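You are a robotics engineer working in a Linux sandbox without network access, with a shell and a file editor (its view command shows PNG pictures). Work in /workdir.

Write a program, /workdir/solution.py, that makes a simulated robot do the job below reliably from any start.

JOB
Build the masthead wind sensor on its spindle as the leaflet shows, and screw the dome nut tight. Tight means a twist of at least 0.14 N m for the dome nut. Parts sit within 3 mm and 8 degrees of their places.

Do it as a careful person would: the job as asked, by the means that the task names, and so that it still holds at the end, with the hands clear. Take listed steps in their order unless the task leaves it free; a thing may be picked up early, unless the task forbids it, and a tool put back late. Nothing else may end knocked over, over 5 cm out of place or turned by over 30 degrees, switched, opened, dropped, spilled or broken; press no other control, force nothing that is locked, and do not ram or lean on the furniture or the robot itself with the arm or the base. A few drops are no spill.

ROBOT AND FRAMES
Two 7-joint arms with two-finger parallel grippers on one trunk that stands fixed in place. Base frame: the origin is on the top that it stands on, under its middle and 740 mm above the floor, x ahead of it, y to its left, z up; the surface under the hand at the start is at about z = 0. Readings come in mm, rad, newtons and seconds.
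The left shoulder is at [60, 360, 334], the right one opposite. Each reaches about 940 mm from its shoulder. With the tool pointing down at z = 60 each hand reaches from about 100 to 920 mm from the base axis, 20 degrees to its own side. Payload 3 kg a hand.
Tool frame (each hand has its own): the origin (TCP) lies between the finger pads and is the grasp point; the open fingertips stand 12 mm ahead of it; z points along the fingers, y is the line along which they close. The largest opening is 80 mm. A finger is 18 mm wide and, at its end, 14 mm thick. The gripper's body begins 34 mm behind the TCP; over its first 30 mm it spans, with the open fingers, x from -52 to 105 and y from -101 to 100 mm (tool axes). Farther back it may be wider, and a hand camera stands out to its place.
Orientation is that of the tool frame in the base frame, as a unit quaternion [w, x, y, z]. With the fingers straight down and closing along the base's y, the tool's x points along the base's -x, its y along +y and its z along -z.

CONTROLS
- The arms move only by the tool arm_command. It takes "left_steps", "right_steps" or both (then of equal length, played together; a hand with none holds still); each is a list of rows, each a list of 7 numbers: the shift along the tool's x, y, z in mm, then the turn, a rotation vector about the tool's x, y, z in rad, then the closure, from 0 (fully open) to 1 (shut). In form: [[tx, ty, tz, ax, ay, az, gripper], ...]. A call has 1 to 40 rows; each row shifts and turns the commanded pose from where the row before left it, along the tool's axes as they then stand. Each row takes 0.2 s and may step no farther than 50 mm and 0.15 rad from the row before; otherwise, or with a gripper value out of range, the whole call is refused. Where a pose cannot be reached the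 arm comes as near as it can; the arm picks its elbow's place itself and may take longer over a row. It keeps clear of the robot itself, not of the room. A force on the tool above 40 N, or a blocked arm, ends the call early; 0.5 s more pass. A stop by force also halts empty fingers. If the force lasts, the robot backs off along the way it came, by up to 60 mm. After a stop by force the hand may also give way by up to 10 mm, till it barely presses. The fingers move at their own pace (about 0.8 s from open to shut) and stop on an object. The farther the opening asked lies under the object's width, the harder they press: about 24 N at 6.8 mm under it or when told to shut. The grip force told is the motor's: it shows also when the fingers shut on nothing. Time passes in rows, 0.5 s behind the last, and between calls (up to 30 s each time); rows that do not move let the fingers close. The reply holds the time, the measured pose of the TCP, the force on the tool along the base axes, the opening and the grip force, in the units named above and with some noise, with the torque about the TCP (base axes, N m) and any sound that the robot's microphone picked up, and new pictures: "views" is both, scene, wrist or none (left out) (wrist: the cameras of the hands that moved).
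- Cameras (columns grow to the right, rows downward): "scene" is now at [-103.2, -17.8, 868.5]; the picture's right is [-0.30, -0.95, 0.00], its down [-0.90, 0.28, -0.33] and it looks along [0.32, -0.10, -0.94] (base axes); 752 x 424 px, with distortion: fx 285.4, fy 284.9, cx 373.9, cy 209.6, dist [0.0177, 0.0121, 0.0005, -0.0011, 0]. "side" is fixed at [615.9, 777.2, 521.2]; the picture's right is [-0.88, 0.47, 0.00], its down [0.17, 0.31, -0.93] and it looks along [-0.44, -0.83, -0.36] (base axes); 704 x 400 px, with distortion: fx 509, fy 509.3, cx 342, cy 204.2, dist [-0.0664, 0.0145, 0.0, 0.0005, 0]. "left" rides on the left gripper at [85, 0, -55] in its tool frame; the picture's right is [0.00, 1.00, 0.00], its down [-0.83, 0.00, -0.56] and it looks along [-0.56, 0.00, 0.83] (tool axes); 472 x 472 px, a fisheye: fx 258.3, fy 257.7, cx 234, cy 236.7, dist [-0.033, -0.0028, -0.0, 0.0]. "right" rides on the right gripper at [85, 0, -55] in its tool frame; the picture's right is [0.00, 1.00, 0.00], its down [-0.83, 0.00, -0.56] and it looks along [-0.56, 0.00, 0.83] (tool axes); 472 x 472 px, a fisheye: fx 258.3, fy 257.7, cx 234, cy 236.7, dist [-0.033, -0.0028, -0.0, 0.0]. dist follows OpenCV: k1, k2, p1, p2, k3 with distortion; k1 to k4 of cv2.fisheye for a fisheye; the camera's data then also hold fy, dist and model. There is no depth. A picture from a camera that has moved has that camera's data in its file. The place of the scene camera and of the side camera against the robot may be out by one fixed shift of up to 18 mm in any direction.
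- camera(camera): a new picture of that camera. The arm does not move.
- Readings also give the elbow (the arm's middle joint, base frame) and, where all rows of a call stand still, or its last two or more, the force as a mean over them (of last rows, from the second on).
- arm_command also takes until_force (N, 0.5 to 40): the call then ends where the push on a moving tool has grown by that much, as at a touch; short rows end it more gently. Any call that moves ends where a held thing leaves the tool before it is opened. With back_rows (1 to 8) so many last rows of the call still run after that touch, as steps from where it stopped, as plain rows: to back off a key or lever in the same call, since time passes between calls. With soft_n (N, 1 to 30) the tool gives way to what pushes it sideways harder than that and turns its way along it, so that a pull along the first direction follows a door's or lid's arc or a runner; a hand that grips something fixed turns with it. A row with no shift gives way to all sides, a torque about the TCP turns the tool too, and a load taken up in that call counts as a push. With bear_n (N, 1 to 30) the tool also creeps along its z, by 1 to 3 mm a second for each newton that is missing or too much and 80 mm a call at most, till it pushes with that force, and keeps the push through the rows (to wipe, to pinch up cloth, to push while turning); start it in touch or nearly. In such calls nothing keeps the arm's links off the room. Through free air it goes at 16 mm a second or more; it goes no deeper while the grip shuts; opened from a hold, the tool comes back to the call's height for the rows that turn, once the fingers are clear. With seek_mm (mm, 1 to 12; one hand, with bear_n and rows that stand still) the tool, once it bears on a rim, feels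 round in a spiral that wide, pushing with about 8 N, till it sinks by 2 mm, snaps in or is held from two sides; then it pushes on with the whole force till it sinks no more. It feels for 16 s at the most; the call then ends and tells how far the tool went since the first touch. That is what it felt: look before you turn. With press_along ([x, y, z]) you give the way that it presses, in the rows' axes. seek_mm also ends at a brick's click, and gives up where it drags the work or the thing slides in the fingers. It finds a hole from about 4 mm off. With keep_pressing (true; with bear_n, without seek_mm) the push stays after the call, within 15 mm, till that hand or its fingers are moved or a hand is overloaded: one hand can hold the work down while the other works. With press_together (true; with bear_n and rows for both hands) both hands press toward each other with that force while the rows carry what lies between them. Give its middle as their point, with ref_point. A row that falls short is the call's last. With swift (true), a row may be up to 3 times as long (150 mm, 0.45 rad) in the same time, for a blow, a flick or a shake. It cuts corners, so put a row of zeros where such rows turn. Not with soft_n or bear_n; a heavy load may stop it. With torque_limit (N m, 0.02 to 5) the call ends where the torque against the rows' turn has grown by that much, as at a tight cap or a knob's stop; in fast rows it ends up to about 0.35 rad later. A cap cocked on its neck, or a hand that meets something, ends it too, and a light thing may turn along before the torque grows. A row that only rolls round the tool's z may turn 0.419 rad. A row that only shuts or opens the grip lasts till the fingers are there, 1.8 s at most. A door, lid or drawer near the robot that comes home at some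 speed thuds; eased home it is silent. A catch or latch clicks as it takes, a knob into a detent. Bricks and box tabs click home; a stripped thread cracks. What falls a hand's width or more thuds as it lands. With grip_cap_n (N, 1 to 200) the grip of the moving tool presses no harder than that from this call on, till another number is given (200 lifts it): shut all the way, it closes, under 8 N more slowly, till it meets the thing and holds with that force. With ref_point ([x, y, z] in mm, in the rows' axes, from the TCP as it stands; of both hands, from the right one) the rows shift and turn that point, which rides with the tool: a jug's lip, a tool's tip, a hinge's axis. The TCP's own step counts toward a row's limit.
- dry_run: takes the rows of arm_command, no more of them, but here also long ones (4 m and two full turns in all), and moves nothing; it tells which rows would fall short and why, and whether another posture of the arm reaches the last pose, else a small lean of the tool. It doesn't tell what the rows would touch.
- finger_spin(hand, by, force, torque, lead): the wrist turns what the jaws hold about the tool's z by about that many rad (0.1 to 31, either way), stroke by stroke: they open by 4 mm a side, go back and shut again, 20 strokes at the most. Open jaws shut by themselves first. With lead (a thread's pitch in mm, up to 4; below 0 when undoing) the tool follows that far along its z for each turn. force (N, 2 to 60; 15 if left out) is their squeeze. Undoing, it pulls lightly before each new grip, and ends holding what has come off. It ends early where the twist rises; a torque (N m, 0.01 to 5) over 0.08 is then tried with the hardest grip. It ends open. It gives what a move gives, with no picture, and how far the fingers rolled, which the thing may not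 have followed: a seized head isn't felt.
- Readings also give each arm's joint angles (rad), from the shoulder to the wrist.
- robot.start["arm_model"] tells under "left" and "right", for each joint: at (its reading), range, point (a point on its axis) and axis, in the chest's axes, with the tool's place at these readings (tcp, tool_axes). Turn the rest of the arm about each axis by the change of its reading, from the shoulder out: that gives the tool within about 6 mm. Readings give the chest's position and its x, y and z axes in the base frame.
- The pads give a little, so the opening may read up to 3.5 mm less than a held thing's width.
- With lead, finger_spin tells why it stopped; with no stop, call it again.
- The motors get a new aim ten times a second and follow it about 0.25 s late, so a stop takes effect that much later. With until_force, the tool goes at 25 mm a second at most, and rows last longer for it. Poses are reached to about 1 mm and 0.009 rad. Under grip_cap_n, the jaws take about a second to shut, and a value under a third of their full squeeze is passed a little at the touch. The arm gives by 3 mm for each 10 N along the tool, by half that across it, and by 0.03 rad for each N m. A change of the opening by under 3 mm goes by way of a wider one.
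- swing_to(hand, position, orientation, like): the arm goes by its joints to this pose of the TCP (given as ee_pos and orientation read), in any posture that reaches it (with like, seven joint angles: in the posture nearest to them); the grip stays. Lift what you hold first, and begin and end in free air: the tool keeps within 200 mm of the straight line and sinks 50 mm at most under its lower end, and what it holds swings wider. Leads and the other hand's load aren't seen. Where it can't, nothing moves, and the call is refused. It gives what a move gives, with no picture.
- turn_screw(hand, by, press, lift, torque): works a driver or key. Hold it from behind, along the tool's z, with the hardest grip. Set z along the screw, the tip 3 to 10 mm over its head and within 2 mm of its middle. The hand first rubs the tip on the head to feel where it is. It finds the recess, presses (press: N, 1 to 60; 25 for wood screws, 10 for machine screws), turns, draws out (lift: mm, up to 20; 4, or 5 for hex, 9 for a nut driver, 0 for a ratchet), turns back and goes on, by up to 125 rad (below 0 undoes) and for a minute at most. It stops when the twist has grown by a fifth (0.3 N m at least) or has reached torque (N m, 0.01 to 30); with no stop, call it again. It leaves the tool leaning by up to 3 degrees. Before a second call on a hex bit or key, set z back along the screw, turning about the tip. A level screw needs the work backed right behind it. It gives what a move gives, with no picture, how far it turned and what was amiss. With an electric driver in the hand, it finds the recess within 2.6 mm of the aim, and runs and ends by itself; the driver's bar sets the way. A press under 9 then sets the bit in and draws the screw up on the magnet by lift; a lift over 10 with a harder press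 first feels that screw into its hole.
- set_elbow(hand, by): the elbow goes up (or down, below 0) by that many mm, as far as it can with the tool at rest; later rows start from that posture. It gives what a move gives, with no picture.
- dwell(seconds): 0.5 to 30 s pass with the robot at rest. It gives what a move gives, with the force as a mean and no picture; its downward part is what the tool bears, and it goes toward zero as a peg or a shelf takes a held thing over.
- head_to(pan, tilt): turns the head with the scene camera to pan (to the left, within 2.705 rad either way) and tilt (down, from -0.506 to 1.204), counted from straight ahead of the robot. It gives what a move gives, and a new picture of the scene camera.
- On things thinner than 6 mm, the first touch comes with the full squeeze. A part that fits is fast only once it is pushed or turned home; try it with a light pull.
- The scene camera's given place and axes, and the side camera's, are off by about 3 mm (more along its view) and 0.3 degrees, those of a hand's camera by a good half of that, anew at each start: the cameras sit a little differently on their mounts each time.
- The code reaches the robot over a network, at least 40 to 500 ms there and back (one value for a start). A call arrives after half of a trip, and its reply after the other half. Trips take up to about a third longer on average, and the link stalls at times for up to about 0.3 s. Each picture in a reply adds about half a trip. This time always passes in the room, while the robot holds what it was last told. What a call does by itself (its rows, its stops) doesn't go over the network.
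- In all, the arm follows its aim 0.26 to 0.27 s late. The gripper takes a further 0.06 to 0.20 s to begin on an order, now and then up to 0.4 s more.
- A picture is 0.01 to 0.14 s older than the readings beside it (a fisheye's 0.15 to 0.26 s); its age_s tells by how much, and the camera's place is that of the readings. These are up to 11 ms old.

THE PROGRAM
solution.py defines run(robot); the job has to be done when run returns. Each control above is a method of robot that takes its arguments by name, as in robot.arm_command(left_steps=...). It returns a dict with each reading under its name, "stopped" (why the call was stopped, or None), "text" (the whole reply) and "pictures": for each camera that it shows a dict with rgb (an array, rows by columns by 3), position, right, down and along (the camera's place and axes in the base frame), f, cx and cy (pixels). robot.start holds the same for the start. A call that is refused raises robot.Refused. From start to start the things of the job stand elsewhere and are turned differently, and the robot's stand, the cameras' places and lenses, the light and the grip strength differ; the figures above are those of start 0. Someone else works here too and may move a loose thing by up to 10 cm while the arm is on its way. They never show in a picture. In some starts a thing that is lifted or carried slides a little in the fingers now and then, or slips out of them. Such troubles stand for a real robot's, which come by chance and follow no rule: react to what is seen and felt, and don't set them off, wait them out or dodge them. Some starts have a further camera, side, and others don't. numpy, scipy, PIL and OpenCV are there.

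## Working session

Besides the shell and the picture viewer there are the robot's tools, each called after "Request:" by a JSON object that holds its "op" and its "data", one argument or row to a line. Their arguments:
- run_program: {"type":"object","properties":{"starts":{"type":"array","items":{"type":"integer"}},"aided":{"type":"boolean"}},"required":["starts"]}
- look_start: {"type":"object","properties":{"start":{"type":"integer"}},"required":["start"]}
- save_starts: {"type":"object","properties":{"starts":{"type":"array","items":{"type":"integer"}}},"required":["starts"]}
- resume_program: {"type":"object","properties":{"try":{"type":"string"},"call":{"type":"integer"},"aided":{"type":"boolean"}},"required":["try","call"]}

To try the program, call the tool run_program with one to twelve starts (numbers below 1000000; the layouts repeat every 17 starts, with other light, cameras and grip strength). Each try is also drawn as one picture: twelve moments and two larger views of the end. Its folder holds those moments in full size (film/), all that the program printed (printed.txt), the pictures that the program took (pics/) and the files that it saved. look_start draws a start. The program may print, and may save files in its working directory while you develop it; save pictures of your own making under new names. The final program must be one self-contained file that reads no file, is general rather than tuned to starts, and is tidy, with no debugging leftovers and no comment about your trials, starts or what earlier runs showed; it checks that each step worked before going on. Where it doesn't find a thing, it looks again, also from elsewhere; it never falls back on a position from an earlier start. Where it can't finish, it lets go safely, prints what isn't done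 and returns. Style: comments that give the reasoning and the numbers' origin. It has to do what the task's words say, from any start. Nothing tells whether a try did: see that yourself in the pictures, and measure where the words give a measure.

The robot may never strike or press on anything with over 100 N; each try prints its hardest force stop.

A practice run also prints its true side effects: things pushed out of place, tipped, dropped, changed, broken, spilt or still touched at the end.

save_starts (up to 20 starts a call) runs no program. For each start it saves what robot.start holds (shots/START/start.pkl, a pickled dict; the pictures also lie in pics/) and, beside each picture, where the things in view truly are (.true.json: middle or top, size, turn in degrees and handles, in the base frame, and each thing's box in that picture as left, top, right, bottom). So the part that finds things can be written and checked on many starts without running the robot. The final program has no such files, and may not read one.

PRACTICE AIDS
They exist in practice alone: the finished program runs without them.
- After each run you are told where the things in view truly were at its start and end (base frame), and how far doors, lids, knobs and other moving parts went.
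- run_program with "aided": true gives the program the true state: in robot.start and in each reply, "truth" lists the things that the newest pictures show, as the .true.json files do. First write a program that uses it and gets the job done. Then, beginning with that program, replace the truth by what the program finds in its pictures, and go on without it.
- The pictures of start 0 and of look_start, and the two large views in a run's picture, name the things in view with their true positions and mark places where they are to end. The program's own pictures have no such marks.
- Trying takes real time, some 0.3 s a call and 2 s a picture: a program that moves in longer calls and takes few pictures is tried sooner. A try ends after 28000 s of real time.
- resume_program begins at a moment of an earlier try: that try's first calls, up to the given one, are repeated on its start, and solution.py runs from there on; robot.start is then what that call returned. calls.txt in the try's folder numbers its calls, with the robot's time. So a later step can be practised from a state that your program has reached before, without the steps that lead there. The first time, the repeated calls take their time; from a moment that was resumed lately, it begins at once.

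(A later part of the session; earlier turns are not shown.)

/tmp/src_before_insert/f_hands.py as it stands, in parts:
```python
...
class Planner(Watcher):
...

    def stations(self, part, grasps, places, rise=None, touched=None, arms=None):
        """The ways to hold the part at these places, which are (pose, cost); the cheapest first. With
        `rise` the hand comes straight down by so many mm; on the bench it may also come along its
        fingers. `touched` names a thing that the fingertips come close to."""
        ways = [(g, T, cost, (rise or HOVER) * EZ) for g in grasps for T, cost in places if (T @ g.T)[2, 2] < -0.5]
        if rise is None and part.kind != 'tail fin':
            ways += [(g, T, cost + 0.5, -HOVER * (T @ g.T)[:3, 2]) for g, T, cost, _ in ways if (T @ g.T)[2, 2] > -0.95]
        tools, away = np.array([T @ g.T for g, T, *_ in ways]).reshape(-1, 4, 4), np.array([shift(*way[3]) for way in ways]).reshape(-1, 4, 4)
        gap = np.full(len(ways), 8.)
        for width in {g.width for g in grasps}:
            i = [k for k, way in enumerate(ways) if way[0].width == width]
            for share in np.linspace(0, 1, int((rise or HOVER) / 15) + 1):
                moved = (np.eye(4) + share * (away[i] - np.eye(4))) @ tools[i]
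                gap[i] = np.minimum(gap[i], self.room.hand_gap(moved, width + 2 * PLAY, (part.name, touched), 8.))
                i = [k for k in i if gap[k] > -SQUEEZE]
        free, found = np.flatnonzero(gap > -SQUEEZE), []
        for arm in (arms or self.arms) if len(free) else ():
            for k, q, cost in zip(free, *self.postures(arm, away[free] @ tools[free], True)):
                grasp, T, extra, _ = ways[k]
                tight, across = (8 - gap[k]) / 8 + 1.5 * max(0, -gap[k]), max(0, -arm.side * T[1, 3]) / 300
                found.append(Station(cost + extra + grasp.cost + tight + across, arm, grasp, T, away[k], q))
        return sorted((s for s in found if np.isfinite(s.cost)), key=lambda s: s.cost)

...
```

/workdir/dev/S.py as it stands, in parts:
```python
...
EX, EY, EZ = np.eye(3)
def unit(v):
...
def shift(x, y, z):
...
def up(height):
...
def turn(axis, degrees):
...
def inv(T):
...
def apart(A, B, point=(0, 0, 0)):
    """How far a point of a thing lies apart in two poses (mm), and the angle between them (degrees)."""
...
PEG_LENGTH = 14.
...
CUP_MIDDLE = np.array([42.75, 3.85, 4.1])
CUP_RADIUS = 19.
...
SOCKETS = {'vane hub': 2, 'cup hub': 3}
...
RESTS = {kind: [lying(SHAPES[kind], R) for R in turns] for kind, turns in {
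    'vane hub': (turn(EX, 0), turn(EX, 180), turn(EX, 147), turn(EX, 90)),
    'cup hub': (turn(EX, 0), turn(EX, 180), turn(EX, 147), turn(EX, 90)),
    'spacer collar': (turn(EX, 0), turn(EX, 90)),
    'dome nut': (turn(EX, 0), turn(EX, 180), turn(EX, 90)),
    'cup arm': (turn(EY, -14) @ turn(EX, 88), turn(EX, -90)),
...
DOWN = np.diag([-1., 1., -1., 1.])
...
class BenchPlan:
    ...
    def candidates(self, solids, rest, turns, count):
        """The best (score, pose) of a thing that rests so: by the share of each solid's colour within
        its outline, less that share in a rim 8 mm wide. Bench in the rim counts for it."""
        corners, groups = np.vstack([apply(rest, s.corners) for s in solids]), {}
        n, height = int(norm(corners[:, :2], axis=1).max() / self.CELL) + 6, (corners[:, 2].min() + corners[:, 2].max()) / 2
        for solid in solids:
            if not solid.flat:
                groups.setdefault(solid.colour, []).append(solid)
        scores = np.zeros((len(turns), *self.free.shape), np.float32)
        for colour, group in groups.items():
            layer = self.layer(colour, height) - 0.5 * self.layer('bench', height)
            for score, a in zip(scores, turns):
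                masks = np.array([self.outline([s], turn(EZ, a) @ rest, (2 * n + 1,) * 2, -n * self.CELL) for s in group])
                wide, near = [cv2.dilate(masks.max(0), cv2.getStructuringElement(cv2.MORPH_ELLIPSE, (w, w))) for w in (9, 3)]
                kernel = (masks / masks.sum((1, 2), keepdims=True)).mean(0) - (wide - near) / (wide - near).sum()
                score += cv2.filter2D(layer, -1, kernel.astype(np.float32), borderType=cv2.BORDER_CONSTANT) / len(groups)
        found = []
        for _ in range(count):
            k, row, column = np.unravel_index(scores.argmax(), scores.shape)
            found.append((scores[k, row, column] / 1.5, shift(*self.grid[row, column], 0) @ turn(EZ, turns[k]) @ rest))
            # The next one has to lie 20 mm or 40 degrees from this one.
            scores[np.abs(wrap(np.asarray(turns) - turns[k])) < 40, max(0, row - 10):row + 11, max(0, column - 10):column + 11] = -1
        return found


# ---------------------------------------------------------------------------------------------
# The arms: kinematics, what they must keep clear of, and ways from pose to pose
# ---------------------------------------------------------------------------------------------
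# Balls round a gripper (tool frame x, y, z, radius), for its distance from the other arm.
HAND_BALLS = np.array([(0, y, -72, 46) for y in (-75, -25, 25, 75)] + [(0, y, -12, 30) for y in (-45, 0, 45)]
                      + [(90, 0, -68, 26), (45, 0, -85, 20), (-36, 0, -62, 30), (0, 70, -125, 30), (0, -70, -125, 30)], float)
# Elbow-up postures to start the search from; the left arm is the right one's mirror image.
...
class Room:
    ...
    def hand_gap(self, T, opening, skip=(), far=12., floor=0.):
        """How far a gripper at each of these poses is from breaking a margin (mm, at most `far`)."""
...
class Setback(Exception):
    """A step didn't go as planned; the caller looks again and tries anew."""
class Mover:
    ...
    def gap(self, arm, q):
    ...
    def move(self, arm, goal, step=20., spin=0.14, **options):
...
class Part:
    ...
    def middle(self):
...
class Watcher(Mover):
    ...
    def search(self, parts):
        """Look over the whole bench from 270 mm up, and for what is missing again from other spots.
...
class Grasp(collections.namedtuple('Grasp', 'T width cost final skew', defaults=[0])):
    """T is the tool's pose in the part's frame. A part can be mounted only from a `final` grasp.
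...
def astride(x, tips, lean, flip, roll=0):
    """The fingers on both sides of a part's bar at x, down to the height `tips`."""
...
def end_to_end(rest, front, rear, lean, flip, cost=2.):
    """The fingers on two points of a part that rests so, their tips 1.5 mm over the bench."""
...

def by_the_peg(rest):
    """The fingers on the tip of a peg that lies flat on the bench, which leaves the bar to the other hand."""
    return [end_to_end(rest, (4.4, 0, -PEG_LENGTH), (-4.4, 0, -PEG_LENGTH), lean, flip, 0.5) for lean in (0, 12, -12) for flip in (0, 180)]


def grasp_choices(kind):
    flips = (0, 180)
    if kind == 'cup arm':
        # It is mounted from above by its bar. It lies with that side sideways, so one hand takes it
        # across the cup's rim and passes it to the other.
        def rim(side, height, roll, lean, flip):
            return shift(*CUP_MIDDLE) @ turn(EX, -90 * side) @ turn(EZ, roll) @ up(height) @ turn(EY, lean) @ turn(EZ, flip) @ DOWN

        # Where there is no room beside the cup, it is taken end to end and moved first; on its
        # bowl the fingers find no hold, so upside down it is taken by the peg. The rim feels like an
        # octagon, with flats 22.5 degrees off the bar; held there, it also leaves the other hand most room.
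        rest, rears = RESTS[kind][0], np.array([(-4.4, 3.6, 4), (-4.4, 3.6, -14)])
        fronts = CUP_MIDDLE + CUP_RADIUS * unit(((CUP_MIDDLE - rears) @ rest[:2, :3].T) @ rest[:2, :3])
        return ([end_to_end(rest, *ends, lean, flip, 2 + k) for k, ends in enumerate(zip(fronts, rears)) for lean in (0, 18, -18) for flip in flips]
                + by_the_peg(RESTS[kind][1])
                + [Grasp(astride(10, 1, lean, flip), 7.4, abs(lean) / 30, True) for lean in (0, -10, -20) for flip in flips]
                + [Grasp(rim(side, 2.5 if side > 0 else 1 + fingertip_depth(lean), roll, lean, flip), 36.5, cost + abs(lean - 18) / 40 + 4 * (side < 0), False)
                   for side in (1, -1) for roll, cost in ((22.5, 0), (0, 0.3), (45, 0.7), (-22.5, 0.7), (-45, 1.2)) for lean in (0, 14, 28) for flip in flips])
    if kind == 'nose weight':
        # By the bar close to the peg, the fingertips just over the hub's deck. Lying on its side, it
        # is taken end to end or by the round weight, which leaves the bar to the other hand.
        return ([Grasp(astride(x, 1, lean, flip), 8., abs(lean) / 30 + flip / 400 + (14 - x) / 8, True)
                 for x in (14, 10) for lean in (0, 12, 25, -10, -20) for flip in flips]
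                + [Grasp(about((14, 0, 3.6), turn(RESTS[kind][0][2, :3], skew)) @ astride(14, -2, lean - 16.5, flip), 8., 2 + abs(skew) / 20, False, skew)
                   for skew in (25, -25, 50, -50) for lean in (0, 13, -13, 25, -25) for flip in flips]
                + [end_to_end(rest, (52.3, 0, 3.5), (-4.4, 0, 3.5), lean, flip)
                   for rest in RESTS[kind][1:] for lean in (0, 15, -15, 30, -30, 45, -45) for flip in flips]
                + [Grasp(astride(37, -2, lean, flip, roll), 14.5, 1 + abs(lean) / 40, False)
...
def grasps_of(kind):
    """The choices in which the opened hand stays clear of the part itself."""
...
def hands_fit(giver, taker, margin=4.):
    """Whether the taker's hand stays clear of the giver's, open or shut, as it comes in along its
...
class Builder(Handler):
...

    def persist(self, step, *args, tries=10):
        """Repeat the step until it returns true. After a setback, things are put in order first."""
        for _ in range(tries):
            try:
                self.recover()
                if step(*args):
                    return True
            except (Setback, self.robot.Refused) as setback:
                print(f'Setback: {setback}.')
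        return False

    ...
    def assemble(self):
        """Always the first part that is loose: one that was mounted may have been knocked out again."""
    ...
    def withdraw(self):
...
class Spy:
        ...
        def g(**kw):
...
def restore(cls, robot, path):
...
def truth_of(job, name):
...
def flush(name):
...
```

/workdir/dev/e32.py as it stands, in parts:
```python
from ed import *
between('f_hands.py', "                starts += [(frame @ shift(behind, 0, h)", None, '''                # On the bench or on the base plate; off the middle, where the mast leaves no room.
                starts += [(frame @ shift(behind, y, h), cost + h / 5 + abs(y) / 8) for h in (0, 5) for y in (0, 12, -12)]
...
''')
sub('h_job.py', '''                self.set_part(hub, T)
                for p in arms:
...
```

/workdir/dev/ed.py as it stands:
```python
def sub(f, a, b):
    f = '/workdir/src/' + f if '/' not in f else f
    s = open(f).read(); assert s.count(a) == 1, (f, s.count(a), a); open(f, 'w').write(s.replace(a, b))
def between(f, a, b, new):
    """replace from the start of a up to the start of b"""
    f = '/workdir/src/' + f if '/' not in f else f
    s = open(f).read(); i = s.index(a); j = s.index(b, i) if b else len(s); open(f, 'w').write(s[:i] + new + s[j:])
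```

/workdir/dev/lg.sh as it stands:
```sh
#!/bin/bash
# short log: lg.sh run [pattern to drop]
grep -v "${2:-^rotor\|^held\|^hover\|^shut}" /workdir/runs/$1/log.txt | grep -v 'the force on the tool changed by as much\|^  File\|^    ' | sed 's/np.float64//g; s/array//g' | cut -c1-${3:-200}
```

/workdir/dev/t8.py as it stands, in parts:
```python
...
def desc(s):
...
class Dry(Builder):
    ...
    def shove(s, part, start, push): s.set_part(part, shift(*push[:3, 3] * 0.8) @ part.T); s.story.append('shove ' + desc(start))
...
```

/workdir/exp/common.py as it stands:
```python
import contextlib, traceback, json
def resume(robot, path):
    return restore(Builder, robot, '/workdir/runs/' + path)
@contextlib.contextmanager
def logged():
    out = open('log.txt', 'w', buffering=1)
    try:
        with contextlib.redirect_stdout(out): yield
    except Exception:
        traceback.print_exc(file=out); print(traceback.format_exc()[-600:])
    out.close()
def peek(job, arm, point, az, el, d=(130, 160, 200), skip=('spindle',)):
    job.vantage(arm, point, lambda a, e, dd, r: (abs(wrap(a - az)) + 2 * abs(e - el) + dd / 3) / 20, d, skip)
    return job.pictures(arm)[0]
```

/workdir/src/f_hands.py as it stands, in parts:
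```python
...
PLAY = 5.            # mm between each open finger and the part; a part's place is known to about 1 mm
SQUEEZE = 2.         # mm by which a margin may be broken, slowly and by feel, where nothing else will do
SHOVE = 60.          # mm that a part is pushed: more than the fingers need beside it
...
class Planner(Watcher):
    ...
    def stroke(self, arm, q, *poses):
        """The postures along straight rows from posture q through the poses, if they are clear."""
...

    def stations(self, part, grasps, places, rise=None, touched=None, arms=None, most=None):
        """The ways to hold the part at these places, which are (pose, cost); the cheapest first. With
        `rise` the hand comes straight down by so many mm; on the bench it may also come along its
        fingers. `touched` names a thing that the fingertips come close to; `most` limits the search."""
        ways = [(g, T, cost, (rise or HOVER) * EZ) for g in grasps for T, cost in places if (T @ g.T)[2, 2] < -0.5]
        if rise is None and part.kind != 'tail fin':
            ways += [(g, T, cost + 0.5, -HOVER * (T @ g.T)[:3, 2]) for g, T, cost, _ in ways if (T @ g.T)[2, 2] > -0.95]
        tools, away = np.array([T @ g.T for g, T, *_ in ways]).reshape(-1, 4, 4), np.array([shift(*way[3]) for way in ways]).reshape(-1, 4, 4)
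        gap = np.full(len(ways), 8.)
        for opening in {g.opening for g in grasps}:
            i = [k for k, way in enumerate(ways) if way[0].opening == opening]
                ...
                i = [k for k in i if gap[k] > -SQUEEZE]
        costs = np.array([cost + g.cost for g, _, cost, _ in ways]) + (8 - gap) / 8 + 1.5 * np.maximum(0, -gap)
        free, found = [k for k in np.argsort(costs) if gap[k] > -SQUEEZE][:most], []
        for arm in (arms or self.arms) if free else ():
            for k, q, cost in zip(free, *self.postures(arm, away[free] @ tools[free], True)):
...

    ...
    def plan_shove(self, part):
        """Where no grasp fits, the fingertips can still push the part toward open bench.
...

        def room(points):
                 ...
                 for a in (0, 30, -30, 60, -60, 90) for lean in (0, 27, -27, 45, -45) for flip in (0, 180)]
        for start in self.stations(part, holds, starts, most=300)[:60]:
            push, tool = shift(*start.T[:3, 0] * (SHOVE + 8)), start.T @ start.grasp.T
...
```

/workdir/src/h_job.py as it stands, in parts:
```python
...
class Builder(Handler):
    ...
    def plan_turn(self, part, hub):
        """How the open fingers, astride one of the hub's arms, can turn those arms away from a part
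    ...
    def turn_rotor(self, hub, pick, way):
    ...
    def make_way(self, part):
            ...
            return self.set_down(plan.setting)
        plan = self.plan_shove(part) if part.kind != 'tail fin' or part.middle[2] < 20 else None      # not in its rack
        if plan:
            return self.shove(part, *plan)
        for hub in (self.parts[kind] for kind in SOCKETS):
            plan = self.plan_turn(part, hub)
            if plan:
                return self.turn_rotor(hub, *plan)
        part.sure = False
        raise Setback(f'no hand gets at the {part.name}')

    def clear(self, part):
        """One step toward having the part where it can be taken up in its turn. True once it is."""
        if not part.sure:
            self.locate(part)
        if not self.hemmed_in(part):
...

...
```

```bash
cd /workdir/dev; cat > e33.py <<'E'
from ed import *
between('f_hands.py', "        for start in self.stations(part, holds, starts, most=300)", None, '''        found = []
        for T, cost in sorted(starts, key=lambda start: start[1]):
            push, free = T[:3, 0] * (SHOVE + 8), holds
            for share in (1, 0, 0.3, 0.6):
                gaps = self.room.hand_gap(shift(*push * share) @ T @ np.reshape([g.T for g in free], (-1, 4, 4)), 2 * PLAY, (part.name,) if share else ())
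                free = [g for g, gap in zip(free, gaps) if gap > -SQUEEZE]
            for start in self.stations(part, free, [(T, cost)])[:4]:
                tool = T @ start.grasp.T
                out = np.array([shift(*push + start.away[:3, 3] * share) @ tool for share in (0, 0.5, 1)])
                if self.room.hand_gap(out, 2 * PLAY, (part.name,)).min() > -SQUEEZE and self.stroke(start.arm, start.q, tool, *out) is not None:
                    found.append((start, shift(*push)))
            if len(found) > 12:
                break
        return min(found, key=lambda plan: plan[0].cost, default=None)
''')
sub('f_hands.py', "rise=None, touched=None, arms=None, most=None):", "rise=None, touched=None, arms=None):")
sub('f_hands.py', "fingers. `touched` names a thing that the fingertips come close to; `most` limits the search.", "fingers. `touched` names a thing that the fingertips come close to.")
sub('f_hands.py', "        free, found = [k for k in np.argsort(costs) if gap[k] > -SQUEEZE][:most], []\n        for arm in (arms or self.arms) if free else ():",
  "        free, found = np.flatnonzero(gap > -SQUEEZE), []\n        for arm in (arms or self.arms) if len(free) else ():")
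between('h_job.py', "        plan = self.plan_shove(part) if", "    def clear(", '''        for hub in (self.parts[kind] for kind in SOCKETS):
            plan = self.plan_turn(part, hub)
            if plan:
                return self.turn_rotor(hub, *plan)
        plan = self.plan_shove(part) if part.kind != 'tail fin' or part.middle[2] < 25 else None      # not in its rack
        if plan is None:
            part.sure = False
            raise Setback(f'no hand gets at the {part.name}')
        self.shove(part, *plan)

''')
E
python3 e33.py; cd ..; python3 build.py; cd dev; cat > t12.py <<'E'
from t8 import *
job = restore(Builder, None, '/workdir/runs/032_start66/ck_cuparm1.pkl')
part = job.parts['cup arm 1']
t0 = time.process_time(); p = job.plan_shove(part); print(p and (desc(p[0]), p[1][:3, 3]), time.process_time() - t0)
E
python3 t12.py; (python3 t8.py 41 8 110 'cup arm 3' 'cup arm 1' > /tmp/a.txt 2>&1 & python3 t8.py 42 2 110 'nose weight' 'tail fin' 'spacer collar' 'cup hub' 'dome nut' > /tmp/b.txt 2>&1 & ) ; sleep 540; cat /tmp/a.txt /tmp/b.txt | cut -c1-250
```

```text
('l6.9(l45 w0)', array([17.6 , 65.68,  0.  ])) 11.430784601000001
ok   L11 cup arm 3     rest0 at [ 329. -102.] rel [ 59. -82.] r2.0(l15 w36)>l1.3(l20 w7)  [4s]
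ok   L16 cup arm 3     rest1 at [397. -53.] rel [ 77. -33.] turn cup hub 80 l0.3(l0 w7) | shove r6.0(l45 w0) | l4.9(l12 w9)>r0.3(l0 w7)  [17s]
ok   L14 cup arm 1     rest0 at [349.  94.] rel [ 79. -36.] l1.7(l7 w36)>r0.6(l0 w7)  [5s]
ok   L10 cup arm 1     rest1 at [341. 185.] rel [ 21. 105.] l5.7(l28 w36)>r1.4(l20 w7)  [4s]
ok   L15 cup arm 3     rest0 at [378.   5.] rel [ 58. -75.] turn vane hub 60 r1.4(l12 w8) | r6.5(l18 w68)-r4.5(l18 w68) aside | r0.4(l7 w36)>l0.6(l0 w7)  [11s]
ok   L0  cup arm 3     rest1 at [314. -53.] rel [ 94. -33.] turn cup hub 60 l0.3(l0 w7) | shove r7.4(l27 w0) | r2.0(l0 w9)-r2.5(l0 w9) aside | r1.0(l0 w9)>l0.3(l0 w7)  [13s]
ok   L2  cup arm 1     rest0 at [260. -94.] rel [-60. -74.] l2.6(l19 w36)-l3.3(l19 w36) aside | l0.4(l7 w36)>r0.2(l0 w7)  [10s]
ok   L15 cup arm 1     rest1 at [242. 144.] rel [-78.  64.] r6.1(l0 w36)-r6.3(l0 w36) aside | r1.4(l0 w9)>l0.3(l0 w7)  [7s]
ok   L15 cup arm 3     rest0 at [404.  41.] rel [ 84. -39.] r3.5(l18 w65)-r3.9(l18 w65) aside | r0.4(l7 w36)>l0.6(l0 w7)  [6s]
ok   L1  cup arm 3     rest1 at [400.  -7.] rel [80. 13.] r5.3(l28 w36)>l0.6(l10 w7)  [4s]
ok   L3  cup arm 1     rest0 at [266. 173.] rel [-54.  93.] r3.2(l14 w36)-r2.6(l14 w36) aside | r0.4(l7 w36)>l0.3(l0 w7)  [8s]
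ok   L2  cup arm 1     rest1 at [393.  48.] rel [73. 68.] l5.2(l28 w36)>r0.6(l10 w7)  [6s]
ok   L1  cup arm 3     rest0 at [217.   7.] rel [-103.   27.] r1.5(l14 w36)>l0.6(l10 w7)  [4s]
ok   L15 cup arm 3     rest1 at [231. 185.] rel [-89. 105.] l2.4(l0 w9)>r0.5(l0 w7)  [3s]
ok   L11 cup arm 1     rest0 at [188.  14.] rel [-82.  34.] r1.1(l2 w36)>l0.6(l10 w7)  [3s]
ok   L16 cup arm 1     rest1 at [313.  61.] rel [-7. 81.] turn vane hub 80 r0.8(l0 w8) | l0.8(l0 w9)>r0.2(l0 w7)  [7s]
ok   L16 cup arm 3     rest0 at [247.  36.] rel [-73.  56.] turn vane hub 40 r1.0(l12 w8) | turn cup hub 80 r0.3(l0 w7) | r1.4(l2 w36)>l0.6(l10 w7)  [10s]
ok   L12 cup arm 3     rest1 at [175. 102.] rel [-95.  72.] r5.5(l14 w36)>l0.8(l10 w7)  [5s]
ok   L13 cup arm 1     rest0 at [383.  13.] rel [ 63. -17.] r0.9(l17 w36)>l0.2(l0 w7)  [5s]
ok   L6  cup arm 1     rest1 at [426. 134.] rel [106.  54.] l1.0(l12 w9)-l2.6(l12 w9) aside | l1.2(l0 w9)>r0.5(l0 w7)  [11s]
ok   L11 cup arm 3     rest0 at [180.  44.] rel [-90.  64.] l2.6(l14 w36)-l2.9(l14 w36) aside | r0.8(l7 w36)>l0.3(l0 w7)  [8s]
ok   L14 cup arm 3     rest1 at [377.  55.] rel [107. -75.] l5.3(l28 w36)>r1.0(l10 w7)  [4s]
ok   L15 cup arm 1     rest0 at [334.  35.] rel [ 14. -45.] turn vane hub 60 r1.1(l0 w8) | shove l12.2(l45 w0) | r1.0(l17 w36)>l0.3(l0 w7)  [44s]
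ok   L1  cup arm 1     rest1 at [391. -68.] rel [ 71. -48.] r5.5(l28 w36)>l0.6(l10 w7)  [5s]
ok   L2  cup arm 3     rest0 at [340.  57.] rel [20. 77.] turn vane hub 80 r3.7(l20 w2) | l1.8(l14 w36)-l2.7(l14 w36) aside | l0.3(l7 w36)>r0.2(l0 w7)  [12s]
ok   L7  cup arm 3     rest1 at [269. 162.] rel [-51.  82.] turn vane hub 60 r1.4(l12 w8) | r9.8(l0 w36)-r6.0(l0 w36) aside | r1.1(l0 w9)>l0.6(l0 w7)  [11s]
ok   L9  cup arm 1     rest0 at [403.  51.] rel [83. 71.] l2.4(l0 w65)-l3.4(l0 w65) aside | l0.4(l7 w36)>r0.2(l0 w7)  [12s]
ok   L11 cup arm 1     rest1 at [192.  51.] rel [-78.  71.] r6.0(l0 w36)-r6.4(l0 w36) aside | r1.3(l0 w9)>l0.3(l0 w7)  [12s]
ok   L7  cup arm 3     rest0 at [387.  96.] rel [67. 16.] l2.2(l12 w36)>r0.9(l10 w7)  [4s]
ok   L5  cup arm 3     rest1 at [317. 133.] rel [ -3. 103.] turn vane hub 80 r1.7(l12 w8) | r2.0(l12 w9)-r1.8(l12 w9) aside | r0.7(l0 w9)>l0.3(l0 w7)  [18s]
ok   L15 cup arm 1     rest0 at [411.  91.] rel [91. 11.] l1.4(l2 w36)>r0.8(l10 w7)  [5s]
ok   L3  cup arm 1     rest1 at [425.  81.] rel [105.   1.] l0.7(l0 w9)>r0.5(l0 w7)  [5s]
ok   L1  nose weight   rest0 at [231.  85.] rel [-89. 105.] l0.6(l29 w8)-l0.7(l12 w8)  [4s]
ok   L13 nose weight   rest1 at [391.  18.] rel [ 71. -12.] l2.8(l44 w14)>r1.7(l7 w8) aside | r0.6(l29 w8)-r0.9(l12 w8)  [16s]
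ok   L1  nose weight   rest2 at [224.  52.] rel [-96.  72.] r5.2(l30 w57)>l1.0(l0 w8)  [6s]
ok   L9  tail fin      rest1 at [406.  41.] rel [86. 61.] l1.2(l15 w7)>r2.2(l12 w8)  [7s]
ok   L6  tail fin      rest2 at [220.   4.] rel [-100.  -76.] l1.1(l15 w7)>r2.5(l12 w8)  [5s]
ok   L7  spacer collar rest0 at [374. 183.] rel [ 54. 103.] l0.2(l42 w38)-l0.9(l42 w38)  [8s]
FAIL L15 spacer collar rest1 at [313.  12.] rel [ -7. -68.] turn vane hub 80 r0.5(l0 w8) | shove r9.7(l45 w0) | turn vane hub 20 l0.6(l12 w8) | shove l6.9(l27 w0) | l2.0(l10 w38)-l2.6(l10 w38) aside  [90s]
ok   L6  cup hub       rest0 at [306. 153.] rel [-14.  73.] r3.4(l50 w43)-r1.8(l50 w43)  [6s]
ok   L1  cup hub       rest1 at [393.  47.] rel [73. 67.] l0.8(l42 w43)>r0.7(l0 w43)  [16s]
ok   L5  cup hub       rest2 at [254. -78.] rel [ -66. -108.] l1.9(l15 w43)>r0.8(l0 w43)  [17s]
ok   L13 cup hub       rest3 at [335. -49.] rel [ 15. -79.] r1.5(l32 w43)-r1.8(l32 w43) aside | r1.6(l32 w43)-r1.3(l58 w43)  [72s]
ok   L11 dome nut      rest0 at [283. -63.] rel [ 13. -43.] turn vane hub 60 r3.7(l20 w2) | turn cup hub 60 r0.2(l0 w7) | r3.2(l30 w36)-r2.3(l30 w36) aside | r0.7(l0 w36)-r0.4(l0 w36)  [45s]
ok   L5  dome nut      rest1 at [257.  10.] rel [-63. -20.] r3.4(l42 w36)>l0.2(l0 w36)  [7s]
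ok   L7  dome nut      rest2 at [261. -17.] rel [-59. -97.] l1.5(l48 w36)>r0.5(l0 w36)  [7s]
ok   L15 nose weight   rest0 at [356.  93.] rel [36. 13.] r5.8(l13 w8)-r6.1(l13 w8) aside | l1.7(l17 w8)-l1.1(l0 w8)  [7s]
ok   L4  nose weight   rest1 at [197. -75.] rel [ -73. -105.] r2.2(l14 w14)>l2.4(l4 w8) aside | l0.1(l17 w8)-l1.0(l0 w8)  [27s]
ok   L13 nose weight   rest2 at [312. -45.] rel [ -8. -75.] l3.1(l29 w14)>r2.3(l7 w8) aside | r0.6(l29 w8)-r0.9(l12 w8)  [20s]
ok   L12 tail fin      rest1 at [372. 120.] rel [102.  90.] l1.1(l15 w7)>r2.3(l12 w8)  [6s]
ok   L7  tail fin      rest2 at [423. 141.] rel [103.  61.] l1.1(l15 w7)>r2.5(l12 w8)  [6s]
ok   L4  spacer collar rest0 at [348.  87.] rel [78. 57.] l0.2(l42 w38)-l0.9(l42 w38)  [9s]
ok   L11 spacer collar rest1 at [179. -39.] rel [-91. -19.] shove l9.3(l27 w0) | shove l7.8(l0 w0) | turn vane hub 20 r0.2(l0 w8) | r1.1(l0 w38)-r2.3(l0 w38) aside | r1.9(l33 w38)-r0.6(l58 w38)  [108s]
ok   L7  cup hub       rest0 at [233.  99.] rel [-87.  19.] r0.7(l0 w43)-r1.0(l0 w43)  [12s]
ok   L5  cup hub       rest1 at [215. 131.] rel [-105.  101.] l1.1(l42 w43)>r0.8(l0 w43)  [18s]
ok   L15 cup hub       rest2 at [382. -12.] rel [ 62. -92.] l1.0(l33 w43)>r1.0(l0 w43)  [17s]
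ok   L11 cup hub       rest3 at [366.  -4.] rel [96. 16.] shove l6.9(l0 w0) | turn vane hub 40 r0.2(l0 w8) | l2.0(l32 w43)-l1.2(l58 w43)  [47s]
ok   L8  dome nut      rest0 at [ 307. -175.] rel [ -13. -105.] l4.8(l0 w36)-l0.7(l0 w36)  [8s]
```

```bash
cd /workdir/dev; cat > e34.py <<'E'
from ed import *
between('f_hands.py', "def by_the_peg(", "    if kind == 'nose weight':", '''def grasp_choices(kind):
    flips = (0, 180)
    if kind == 'cup arm':
        # It is mounted from above by its bar. It lies with that side sideways, so one hand takes it
        # across the cup's rim and passes it to the other. The rim feels like an octagon, with flats
        # 22.5 degrees off the bar; held there, it also leaves the other hand most room.
        def rim(roll, lean, flip):
            return shift(*CUP_MIDDLE) @ turn(EX, -90) @ turn(EZ, roll) @ up(2.5) @ turn(EY, lean) @ turn(EZ, flip) @ DOWN

        # Where there is no room beside the cup, it is taken end to end and moved first. Upside down
        # its bowl gives no hold, but its peg lies flat on the bench.
        (usual, upset), rears = RESTS[kind], np.array([(-4.4, 3.6, 4), (-4.4, 3.6, -PEG_LENGTH)])
        fronts = CUP_MIDDLE + CUP_RADIUS * unit(((CUP_MIDDLE - rears) @ usual[:2, :3].T) @ usual[:2, :3])
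        holds = [(usual, fronts[0], rears[0], 2), (usual, fronts[1], rears[1], 3),
                 (upset, (4.4, 0, -PEG_LENGTH), (-4.4, 0, -PEG_LENGTH), 0.5), (upset, (-1, 0, 7.7), (-1, 0, -PEG_LENGTH), 1.5)]
        return ([end_to_end(*ends, lean, flip, cost) for *ends, cost in holds for lean in (0, 12, -12, 24, -24) for flip in flips]
                + [Grasp(astride(10, 1, lean, flip), 7.4, abs(lean) / 30, True) for lean in (0, -10, -20) for flip in flips]
                + [Grasp(rim(roll, lean, flip), 36.5, cost + abs(lean - 18) / 40, False)
                   for roll, cost in ((22.5, 0), (0, 0.3), (45, 0.7), (-22.5, 0.7), (-45, 1.2)) for lean in (0, 14, 28) for flip in flips])
''')
sub('h_job.py', "def persist(self, step, *args, tries=10):", "def persist(self, step, *args, tries=14):")
E
python3 e34.py; cd ..; cat > exp/x18.py <<'E'
def run(robot):
    with logged():
        job = resume(robot, '032_start66/ck_cuparm3.pkl')
        print(job.assemble(), job.twist); job.withdraw(); flush('last')
E
python3 build.py exp/common.py exp/x18.py; cd dev; python3 - <<'E'
from S import *
for g in grasps_of('cup arm'):
    if not g.final and g.width < 30: print(g.T[:3, 3].round(1), g.T[:3, 2].round(2), g.T[:3, 0].round(2), round(g.width, 1), round(g.cost, 2), [hands_fit(g, t) for t in grasps_of('cup arm') if t.final])
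E
tail -2 ../runs/032_start66/calls.txt; head -2 ../runs/032_start66/calls.txt
```

```text
[  0.   -9.6 -14. ] [ 0.  1. -0.] [-0. -0. -1.] 8.8 0.5 [True, True, True, True, True, True]
[  0.   -9.6 -14. ] [ 0.  1. -0.] [0. 0. 1.] 8.8 0.5 [False, False, False, False, False, False]
[  0.  -11.3 -14. ] [-0.    0.98 -0.21] [-0.   -0.21 -0.98] 8.8 0.8 [False, False, False, False, False, False]
[  0.  -11.3 -14. ] [-0.    0.98 -0.21] [0.   0.21 0.98] 8.8 0.8 [False, False, False, False, False, False]
[  0.  -11.3 -14. ] [0.   0.98 0.21] [-0.    0.21 -0.98] 8.8 0.8 [True, True, True, True, True, True]
[  0.  -11.3 -14. ] [0.   0.98 0.21] [ 0.   -0.21  0.98] 8.8 0.8 [False, False, False, False, False, False]
[  0.  -12.3 -14. ] [-0.    0.91 -0.41] [-0.   -0.41 -0.91] 8.8 1.1 [False, False, False, False, False, False]
[  0.  -12.3 -14. ] [-0.    0.91 -0.41] [0.   0.41 0.91] 8.8 1.1 [False, False, False, False, False, False]
[  0.  -12.3 -14. ] [0.   0.91 0.41] [-0.    0.41 -0.91] 8.8 1.1 [False, False, False, False, False, False]
[  0.  -12.3 -14. ] [0.   0.91 0.41] [ 0.   -0.41  0.91] 8.8 1.1 [False, False, False, False, False, False]
[-1.  -9.6 -3.1] [ 0.  1. -0.] [ 1. -0. -0.] 21.7 1.5 [False, False, False, False, False, False]
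[-1.  -9.6 -3.1] [ 0.  1. -0.] [-1.  0.  0.] 21.7 1.5 [False, False, False, False, False, False]
[ -1.  -11.3  -3.1] [ 0.21  0.98 -0.  ] [ 0.98 -0.21 -0.  ] 21.7 1.8 [False, False, False, False, False, False]
[ -1.  -11.3  -3.1] [ 0.21  0.98 -0.  ] [-0.98  0.21  0.  ] 21.7 1.8 [False, False, False, False, False, False]
[ -1.  -11.3  -3.1] [-0.21  0.98 -0.  ] [ 0.98  0.21 -0.  ] 21.7 1.8 [False, False, False, False, False, False]
[ -1.  -11.3  -3.1] [-0.21  0.98 -0.  ] [-0.98 -0.21  0.  ] 21.7 1.8 [False, False, False, False, False, False]
[ -1.  -12.3  -3.1] [ 0.41  0.91 -0.  ] [ 0.91 -0.41 -0.  ] 21.7 2.1 [False, False, False, False, False, False]
[ -1.  -12.3  -3.1] [ 0.41  0.91 -0.  ] [-0.91  0.41  0.  ] 21.7 2.1 [False, False, False, False, False, False]
[ -1.  -12.3  -3.1] [-0.41  0.91 -0.  ] [ 0.91  0.41 -0.  ] 21.7 2.1 [False, False, False, False, False, False]
[ -1.  -12.3  -3.1] [-0.41  0.91 -0.  ] [-0.91 -0.41  0.  ] 21.7 2.1 [False, False, False, False, False, False]
663 1510.0 s swing_to
664 1512.4 s swing_to
1 3.2 s swing_to
2 5.4 s swing_to
```

Request:
{"op": "resume_program", "data": {
  "try": "032_start66",
  "call": 545,
  "aided": true
}}

```text
start 66: the program ran to its end; ended at 1953 s after 300 calls; force stops 0; side effects: none; picture: runs/033_start66/film.png
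truly, at the start (base frame, mm): vane hub middle [206.0, 216.0, 15.0], turned 62.0 degrees; spacer collar middle [196.0, 386.0, 8.0], turned -169.0 degrees; cup hub middle [452.0, -120.0, 15.0], turned 106.0 degrees; tail fin middle [318.0, 372.0, 34.0], turned 0.0 degrees; nose weight middle [328.0, 210.0, 7.0], turned -1.0 degrees; cup arm middle [385.0, -141.0, 7.0], turned 149.0 degrees; cup arm middle [305.0, -309.0, 7.0], turned 95.0 degrees; cup arm middle [343.0, -83.0, 7.0], turned -91.0 degrees; dome nut middle [268.0, -32.0, 11.0], turned 135.0 degrees; leaflet middle [621.0, 32.0, 133.0], turned -93.0 degrees
truly, at the end (base frame, mm): vane hub middle [320.0, 80.0, 77.0], turned 90.0 degrees; spacer collar middle [320.0, 80.0, 99.0], turned -94.0 degrees; cup hub middle [320.0, 80.0, 122.0], turned 176.0 degrees; tail fin middle [320.0, 152.0, 88.0], turned 90.0 degrees; nose weight middle [321.0, 42.0, 80.0], turned -90.0 degrees; cup arm middle [334.0, 39.0, 130.0], turned -64.0 degrees; cup arm middle [278.0, 88.0, 130.0], turned 176.0 degrees; cup arm middle [349.0, 112.0, 130.0], turned 56.0 degrees; dome nut middle [320.0, 80.0, 147.0], turned -59.0 degrees
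```

```bash
cd /workdir; dev/lg.sh 033_start66 '^xx' 230
```

```text
plan cup arm 1 left 1.4 right 0.6
hover cup arm 1 left d=[0.17 0.08 0.59] r=[-0.1 -0.5  1.1] 0.7
shut left cup arm 1 34.3 36.5 0
held cup arm 1 2 d=[-0.32  0.7  -0.87] r=[-0.9 -0.   0.5] 0.71
shut right cup arm 1 7.1 7.4 0
held cup arm 1 2 d=[-1.25 -0.    0.35] r=[ 0.  -3.8 -0. ] 0.68
rotor vane hub d=[0.42 0.25 0.07] r=[ 0.1 -0.1 -0.2] 91.3 0.82
rotor cup hub d=[0.01 0.53 0.83] r=[   0.     0.2 -129.4] -69.9 0.32
down cup arm 1 d=[0.63 0.62 0.46] r=[ 0.  -0.1 -0. ] [-1.   0.7  1.4]
rotor vane hub d=[ 0.13 -0.25 -0.08] r=[-0.2  0.1  0.3] 91.6 0.81
rotor cup hub d=[0.01 0.4  0.59] r=[   0.4   -0.1 -121.5] -62.0 0.5
placed cup arm 1 d=[ 1.02 -1.54  4.6 ] r=[5.9 5.7 2.2] 0.2
placed cup arm 2 d=[-0.2   0.99 -0.4 ] r=[-0.4 -2.9  1.9] 0.8
placed cup arm 3 d=[ 1.02 -1.54  4.6 ] r=[5.9 5.7 2.2] 0.2
rotor vane hub d=[ 0.01 -0.25  0.31] r=[ 0.2  0.2 -0. ] 91.6 0.76
rotor cup hub d=[ 0.12 -0.4   0.25] r=[-0.1 -0.1  0.8] -61.3 0.68
placed cup arm 1 d=[-0.5  -0.43  9.12] r=[3.6 1.6 1.4] 0.31
search cup arm 1 [138. -28.] 1.10; cup arm 3 [ 603. -408.] 0.78; dome nut [268. -32.] 1.27 missing []
search cup arm 1 [ 596. -419.] 1.15; cup arm 3 [138. -28.] 1.10; dome nut [267. -32.] 1.25 missing []
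plan cup arm 1 right 0.3 left 0.3
hover cup arm 1 right d=[0.01 0.36 0.18] r=[-0.6 -0.3  0.9] 0.75
shut right cup arm 1 34.4 36.5 0
held cup arm 1 2 d=[-0.18 -0.2   0.19] r=[ 0.1 -0.4 -0.2] 0.76
shut left cup arm 1 7.4 7.4 0
held cup arm 1 2 d=[ 0.33  0.   -0.89] r=[ 0.   0.7 -0. ] 0.76
rotor vane hub d=[-0.11  0.36 -0.59] r=[-0.  -0.3  0.1] 91.7 0.8
rotor cup hub d=[-0.18  0.26 -0.46] r=[ 0.1  0.1 -0.7] -61.9 0.63
down cup arm 1 d=[0.06 0.31 0.75] r=[ 0.1 -0.   0.1] [ 1.1 -0.4  1.9]
rotor vane hub d=[-0.04  0.13  0.21] r=[-0.  0. -0.] 91.7 0.8
rotor cup hub d=[ 0.16 -0.31  0.32] r=[ 0.1  0.1 -0.8] -62.7 0.65
placed cup arm 1 d=[ 0.27  0.01 -0.6 ] r=[2.9 1.1 0.4] 0.84
placed cup arm 2 d=[-0.25  0.3  -0.06] r=[-3.2 -3.7  1.1] 0.73
== checkpoint cuparm1 at call 727 clock 1511.1
plan cup arm 3 left 1.0 right 0.5
hover cup arm 3 left d=[-0.4   0.61  0.04] r=[-0.2 -0.2  0.1] 0.83
shut left cup arm 3 7.6 8.800000000000004 0
held cup arm 3 2 d=[-0.12 -0.   -0.41] r=[ 0.  -0.6 -0. ] 0.79
shut right cup arm 3 6.8 7.4 0
REFUSED left 3 [-0.67 -0.25  0.02  2.3   0.01  1.1  -0.  ] [-0.01 -1.4   0.28  2.68 -0.26  1.25 -0.08] [-0.29  0.7   1.41  2.2  -0.85  1.   -2.53]
REFUSED left 2 [-0.33 -0.82  0.14  2.48 -0.13  1.18 -0.03] [-0.01 -1.4   0.28  2.68 -0.26  1.25 -0.08] [-0.29  0.7   1.41  2.2  -0.85  1.   -2.53]
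held cup arm 3 2 d=[-0.05 -0.    0.44] r=[-0.   0.9 -0. ] 0.79
rotor vane hub d=[-0.15 -0.6  -0.58] r=[-0.  -0.1 -0.2] 91.4 0.74
rotor cup hub d=[ 0.39 -0.27 -0.17] r=[-0.3  0.2 -0.3] -63.0 0.7
down cup arm 3 d=[ 0.22  0.16 -0.12] r=[ 0.1 -0.1  0.2] [-0.4  0.9  0.5]
rotor vane hub d=[ 0.08  0.14 -0.09] r=[0.  0.  0.1] 91.6 0.75
rotor cup hub d=[-0.02  0.15 -0.11] r=[ 0.1 -0.  -1. ] -64.0 0.66
placed cup arm 3 d=[-0.39 -0.01 -1.01] r=[-2.2  2.3  0.4] 0.79
placed cup arm 1 d=[ 0.31 -1.04 -0.77] r=[3.6 1.5 0.4] 0.67
placed cup arm 2 d=[0.22 0.49 0.31] r=[-4.  -3.4  1. ] 0.77
== checkpoint cuparm3 at call 790 clock 1653.1
plan dome nut right 0.5 right 0.3
hover dome nut right d=[ 0.21 -0.27  0.2 ] r=[ 0.2  0.  -0.5] 0.71
shut right dome nut 34.7 36.4 0
REFUSED right 3 [-0.45 -0.37  1.6   2.72  0.78  0.55 -0.74] [-0.4   0.13  1.52  2.5  -0.01  0.74 -1.58] [-0.65 -0.25  0.    2.3   0.    1.1   0.  ]
held dome nut 2 d=[-0.33  0.53  0.25] r=[1.1 0.8 0.3] 0.71
down dome nut d=[-0.13 -0.1  -0.38] r=[0.1 0.  0.2] [ 1.1 -0.6 -1.1]
== checkpoint nut_on at call 815 clock 1728.5
[817] spin right t 1751.1 [320.2  80.2 162. ] F [-0.1 -0.3 -0.3] Tq [0.02, 0.01, 0.01] open 53.8 0.1 
6.301 [{'centre': [320.0, 80.0, 153.0], 'yaw': -58.0, 'tilt': 0}] [{'centre': [320.0, 80.0, 122.0], 'yaw': 176.0, 'tilt': 0}] [{'centre': [320.0, 80.0, 77.0], 'yaw': 90.0, 'tilt': 0}]
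[819] spin right t 1783.9 [320.1  80.  160.8] F [-0.5  0.   0.3] Tq [-0.01, 0.0, 0.05] open 53.8 0.1 
6.301 [{'centre': [320.0, 80.0, 152.0], 'yaw': -59.0, 'tilt': 0}] [{'centre': [320.0, 80.0, 122.0], 'yaw': 176.0, 'tilt': 0}] [{'centre': [320.0, 80.0, 77.0], 'yaw': 90.0, 'tilt': 0}]
[821] spin right t 1816.3 [320.3  80.4 159.5] F [-0.5  0.3  0.5] Tq [0.04, 0.0, 0.0] open 53.3 0.1 
6.301 [{'centre': [320.0, 80.0, 151.0], 'yaw': -59.0, 'tilt': 0}] [{'centre': [320.0, 80.0, 122.0], 'yaw': 176.0, 'tilt': 0}] [{'centre': [320.0, 80.0, 77.0], 'yaw': 90.0, 'tilt': 0}]
[823] spin right t 1848.6 [319.9  80.1 158.3] F [-0.2  0.  -0.7] Tq [-0.05, 0.02, 0.02] open 53.8 0.1 
6.301 [{'centre': [320.0, 80.0, 150.0], 'yaw': -60.0, 'tilt': 0}] [{'centre': [320.0, 80.0, 122.0], 'yaw': 176.0, 'tilt': 0}] [{'centre': [320.0, 80.0, 77.0], 'yaw': 90.0, 'tilt': 0}]
[825] spin right t 1880.2 [319.9  80.  156.4] F [0.3 0.8 0.2] Tq [0.0, 0.04, -0.01] open 53.8 0.1 
6.301 [{'centre': [320.0, 80.0, 148.0], 'yaw': -61.0, 'tilt': 0}] [{'centre': [320.0, 80.0, 122.0], 'yaw': 176.0, 'tilt': 0}] [{'centre': [320.0, 80.0, 77.0], 'yaw': 90.0, 'tilt': 0}]
   [827] finger_spin stopped: the twist at the wrist rose to the torque asked for
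[827] spin right t 1920.8 [320.2  79.7 155.3] F [-0.6  0.5  1. ] Tq [-0.01, -0.01, 0.03] open 53.9 0.0 the twist at the wrist rose to the torque asked for
5.463 [{'centre': [320.0, 80.0, 147.0], 'yaw': -59.0, 'tilt': 0}] [{'centre': [320.0, 80.0, 122.0], 'yaw': 176.0, 'tilt': 0}] [{'centre': [320.0, 80.0, 77.0], 'yaw': 90.0, 'tilt': 0}]
twists [0.36] [{'centre': [320.0, 80.0, 147.0], 'yaw': -59.0, 'tilt': 0}] [{'centre': [320.0, 80.0, 122.0], 'yaw': 176.0, 'tilt': 0}] [{'centre': [320.0, 80.0, 77.0], 'yaw': 90.0, 'tilt': 0}]
== checkpoint tight at call 831 clock 1925.0
rotor vane hub d=[-0.11  0.23  0.65] r=[ 0.1  0.3 -0.1] 91.5 0.73
rotor cup hub d=[-0.22  0.33  0.33] r=[ 0.1 -1.   0.5] -63.5 0.66
placed dome nut d=[-0.08  0.03  0.14] r=[ 0.1 -0.4  0.2] 0.71
True 0.36
```

```bash
cd /workdir; cat > exp/x19.py <<'E'
def run(robot):
    with logged():
        job = resume(robot, '030_start66/ck_cuphub.pkl')
        tr = lambda: print('truth', [(t['name'], t['centre'], t['yaw'], t['tilt']) for t in job.robot.truth or [] if t['centre'][2] > 50])
        job.persist(job.mount, job.parts['cup arm 1']); flush('c1')
        # a cup let go early
        lower = job.lower
        def early(arm, place):
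            job.move(arm, up(7) @ place @ inv(arm.held), step=4, until_force=4); job.lower = lower; print('EARLY'); return True
        job.lower = early
        print(job.persist(job.mount, job.parts['cup arm 2'])); flush('c2'); tr()
        for hubname, over in (('vane hub', 'tail fin'), ('cup hub', 'cup arm 1'), ('vane hub', 'nose weight'), ('cup hub', 'cup arm 2'), ('vane hub', 'tail fin')):
            ghost = Part('cup arm 3'); m = job.parts[over].middle; b = job.base[:3, 3]
            ghost.T = shift(*(b + 75 * unit((m - b) * (1, 1, 0)))) @ RESTS['cup arm'][0]
            hub = job.parts[hubname]; plan = job.plan_turn(ghost, hub)
            if plan is None: print('no plan', hubname, over); continue
            print('TURN', hubname, over, plan[0].arm.name, round(plan[0].cost, 1), plan[0].grasp.T[:3, 3].round(1), apart(plan[1][0], plan[1][-1])[1].round())
            job.persist(lambda: job.turn_rotor(hub, *plan) or True, tries=1); tr()
        part = job.parts['cup arm 3']
        plan = job.plan_shove(part); print('SHOVE', plan[1][:3, 3], (plan[0].T @ plan[0].grasp.T)[:3, 2], part.middle)
        job.persist(lambda: job.shove(part, *plan) or True, tries=1); print(part.middle, truth_of(job, 'cup arm'))
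        print(job.assemble(), job.twist); job.withdraw(); flush('last')
E
python3 build.py exp/common.py exp/x19.py
```

```text
(no output)
```

Request:
{"op": "resume_program", "data": {
  "try": "030_start66",
  "call": 259,
  "aided": true
}}

```text
start 66: the program ran to its end; ended at 1039 s after 253 calls; force stops 0; side effects: none; picture: runs/034_start66/film.png
truly, at the start (base frame, mm): vane hub middle [206.0, 216.0, 15.0], turned 62.0 degrees; spacer collar middle [196.0, 386.0, 8.0], turned -169.0 degrees; cup hub middle [452.0, -120.0, 15.0], turned 106.0 degrees; tail fin middle [318.0, 372.0, 34.0], turned 0.0 degrees; nose weight middle [328.0, 210.0, 7.0], turned -1.0 degrees; cup arm middle [385.0, -141.0, 7.0], turned 149.0 degrees; cup arm middle [305.0, -309.0, 7.0], turned 95.0 degrees; cup arm middle [343.0, -83.0, 7.0], turned -91.0 degrees; dome nut middle [268.0, -32.0, 11.0], turned 135.0 degrees; leaflet middle [621.0, 32.0, 133.0], turned -93.0 degrees
truly, at the end (base frame, mm): vane hub middle [320.0, 80.0, 77.0], turned 47.0 degrees; spacer collar middle [320.0, 80.0, 99.0], turned -162.0 degrees; cup hub middle [320.0, 80.0, 122.0], turned 108.0 degrees; tail fin middle [370.0, 132.0, 88.0], turned 47.0 degrees; nose weight middle [294.0, 52.0, 80.0], turned -133.0 degrees; cup arm middle [312.0, 122.0, 130.0], turned 108.0 degrees; cup arm middle [287.0, 52.0, 130.0], turned -132.0 degrees; cup arm middle [361.0, 66.0, 130.0], turned -12.0 degrees; dome nut middle [268.0, -32.0, 11.0], turned 135.0 degrees; leaflet middle [621.0, 32.0, 133.0], turned -93.0 degrees
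le "solution.py", line 2237, in run
    print(job.assemble(), job.twist); job.withdraw(); flush('last')
          ~~~~~~~~~~~~^^
  File "solution.py", line 2058, in assemble
    self.robot.last and (checkpoint(self, part.name.replace(' ', '')), flush(part.name.replace(' ', '')))  #D
                         ~~~~~~~~~~^^^^^^^^^^^^^^^^^^^^^^^^^^^^^^^^^^
  File "solution.py", line 2107, in checkpoint
    pickle.dump(d, open(f'ck_{tag}.pkl', 'wb'))
    ~~~~~~~~~~~^^^^^^^^^^^^^^^^^^^^^^^^^^^^^^^^
_pickle.PicklingError: Can't pickle <class '<run_path>.Builder'>: import of module '<run_path>' failed
```

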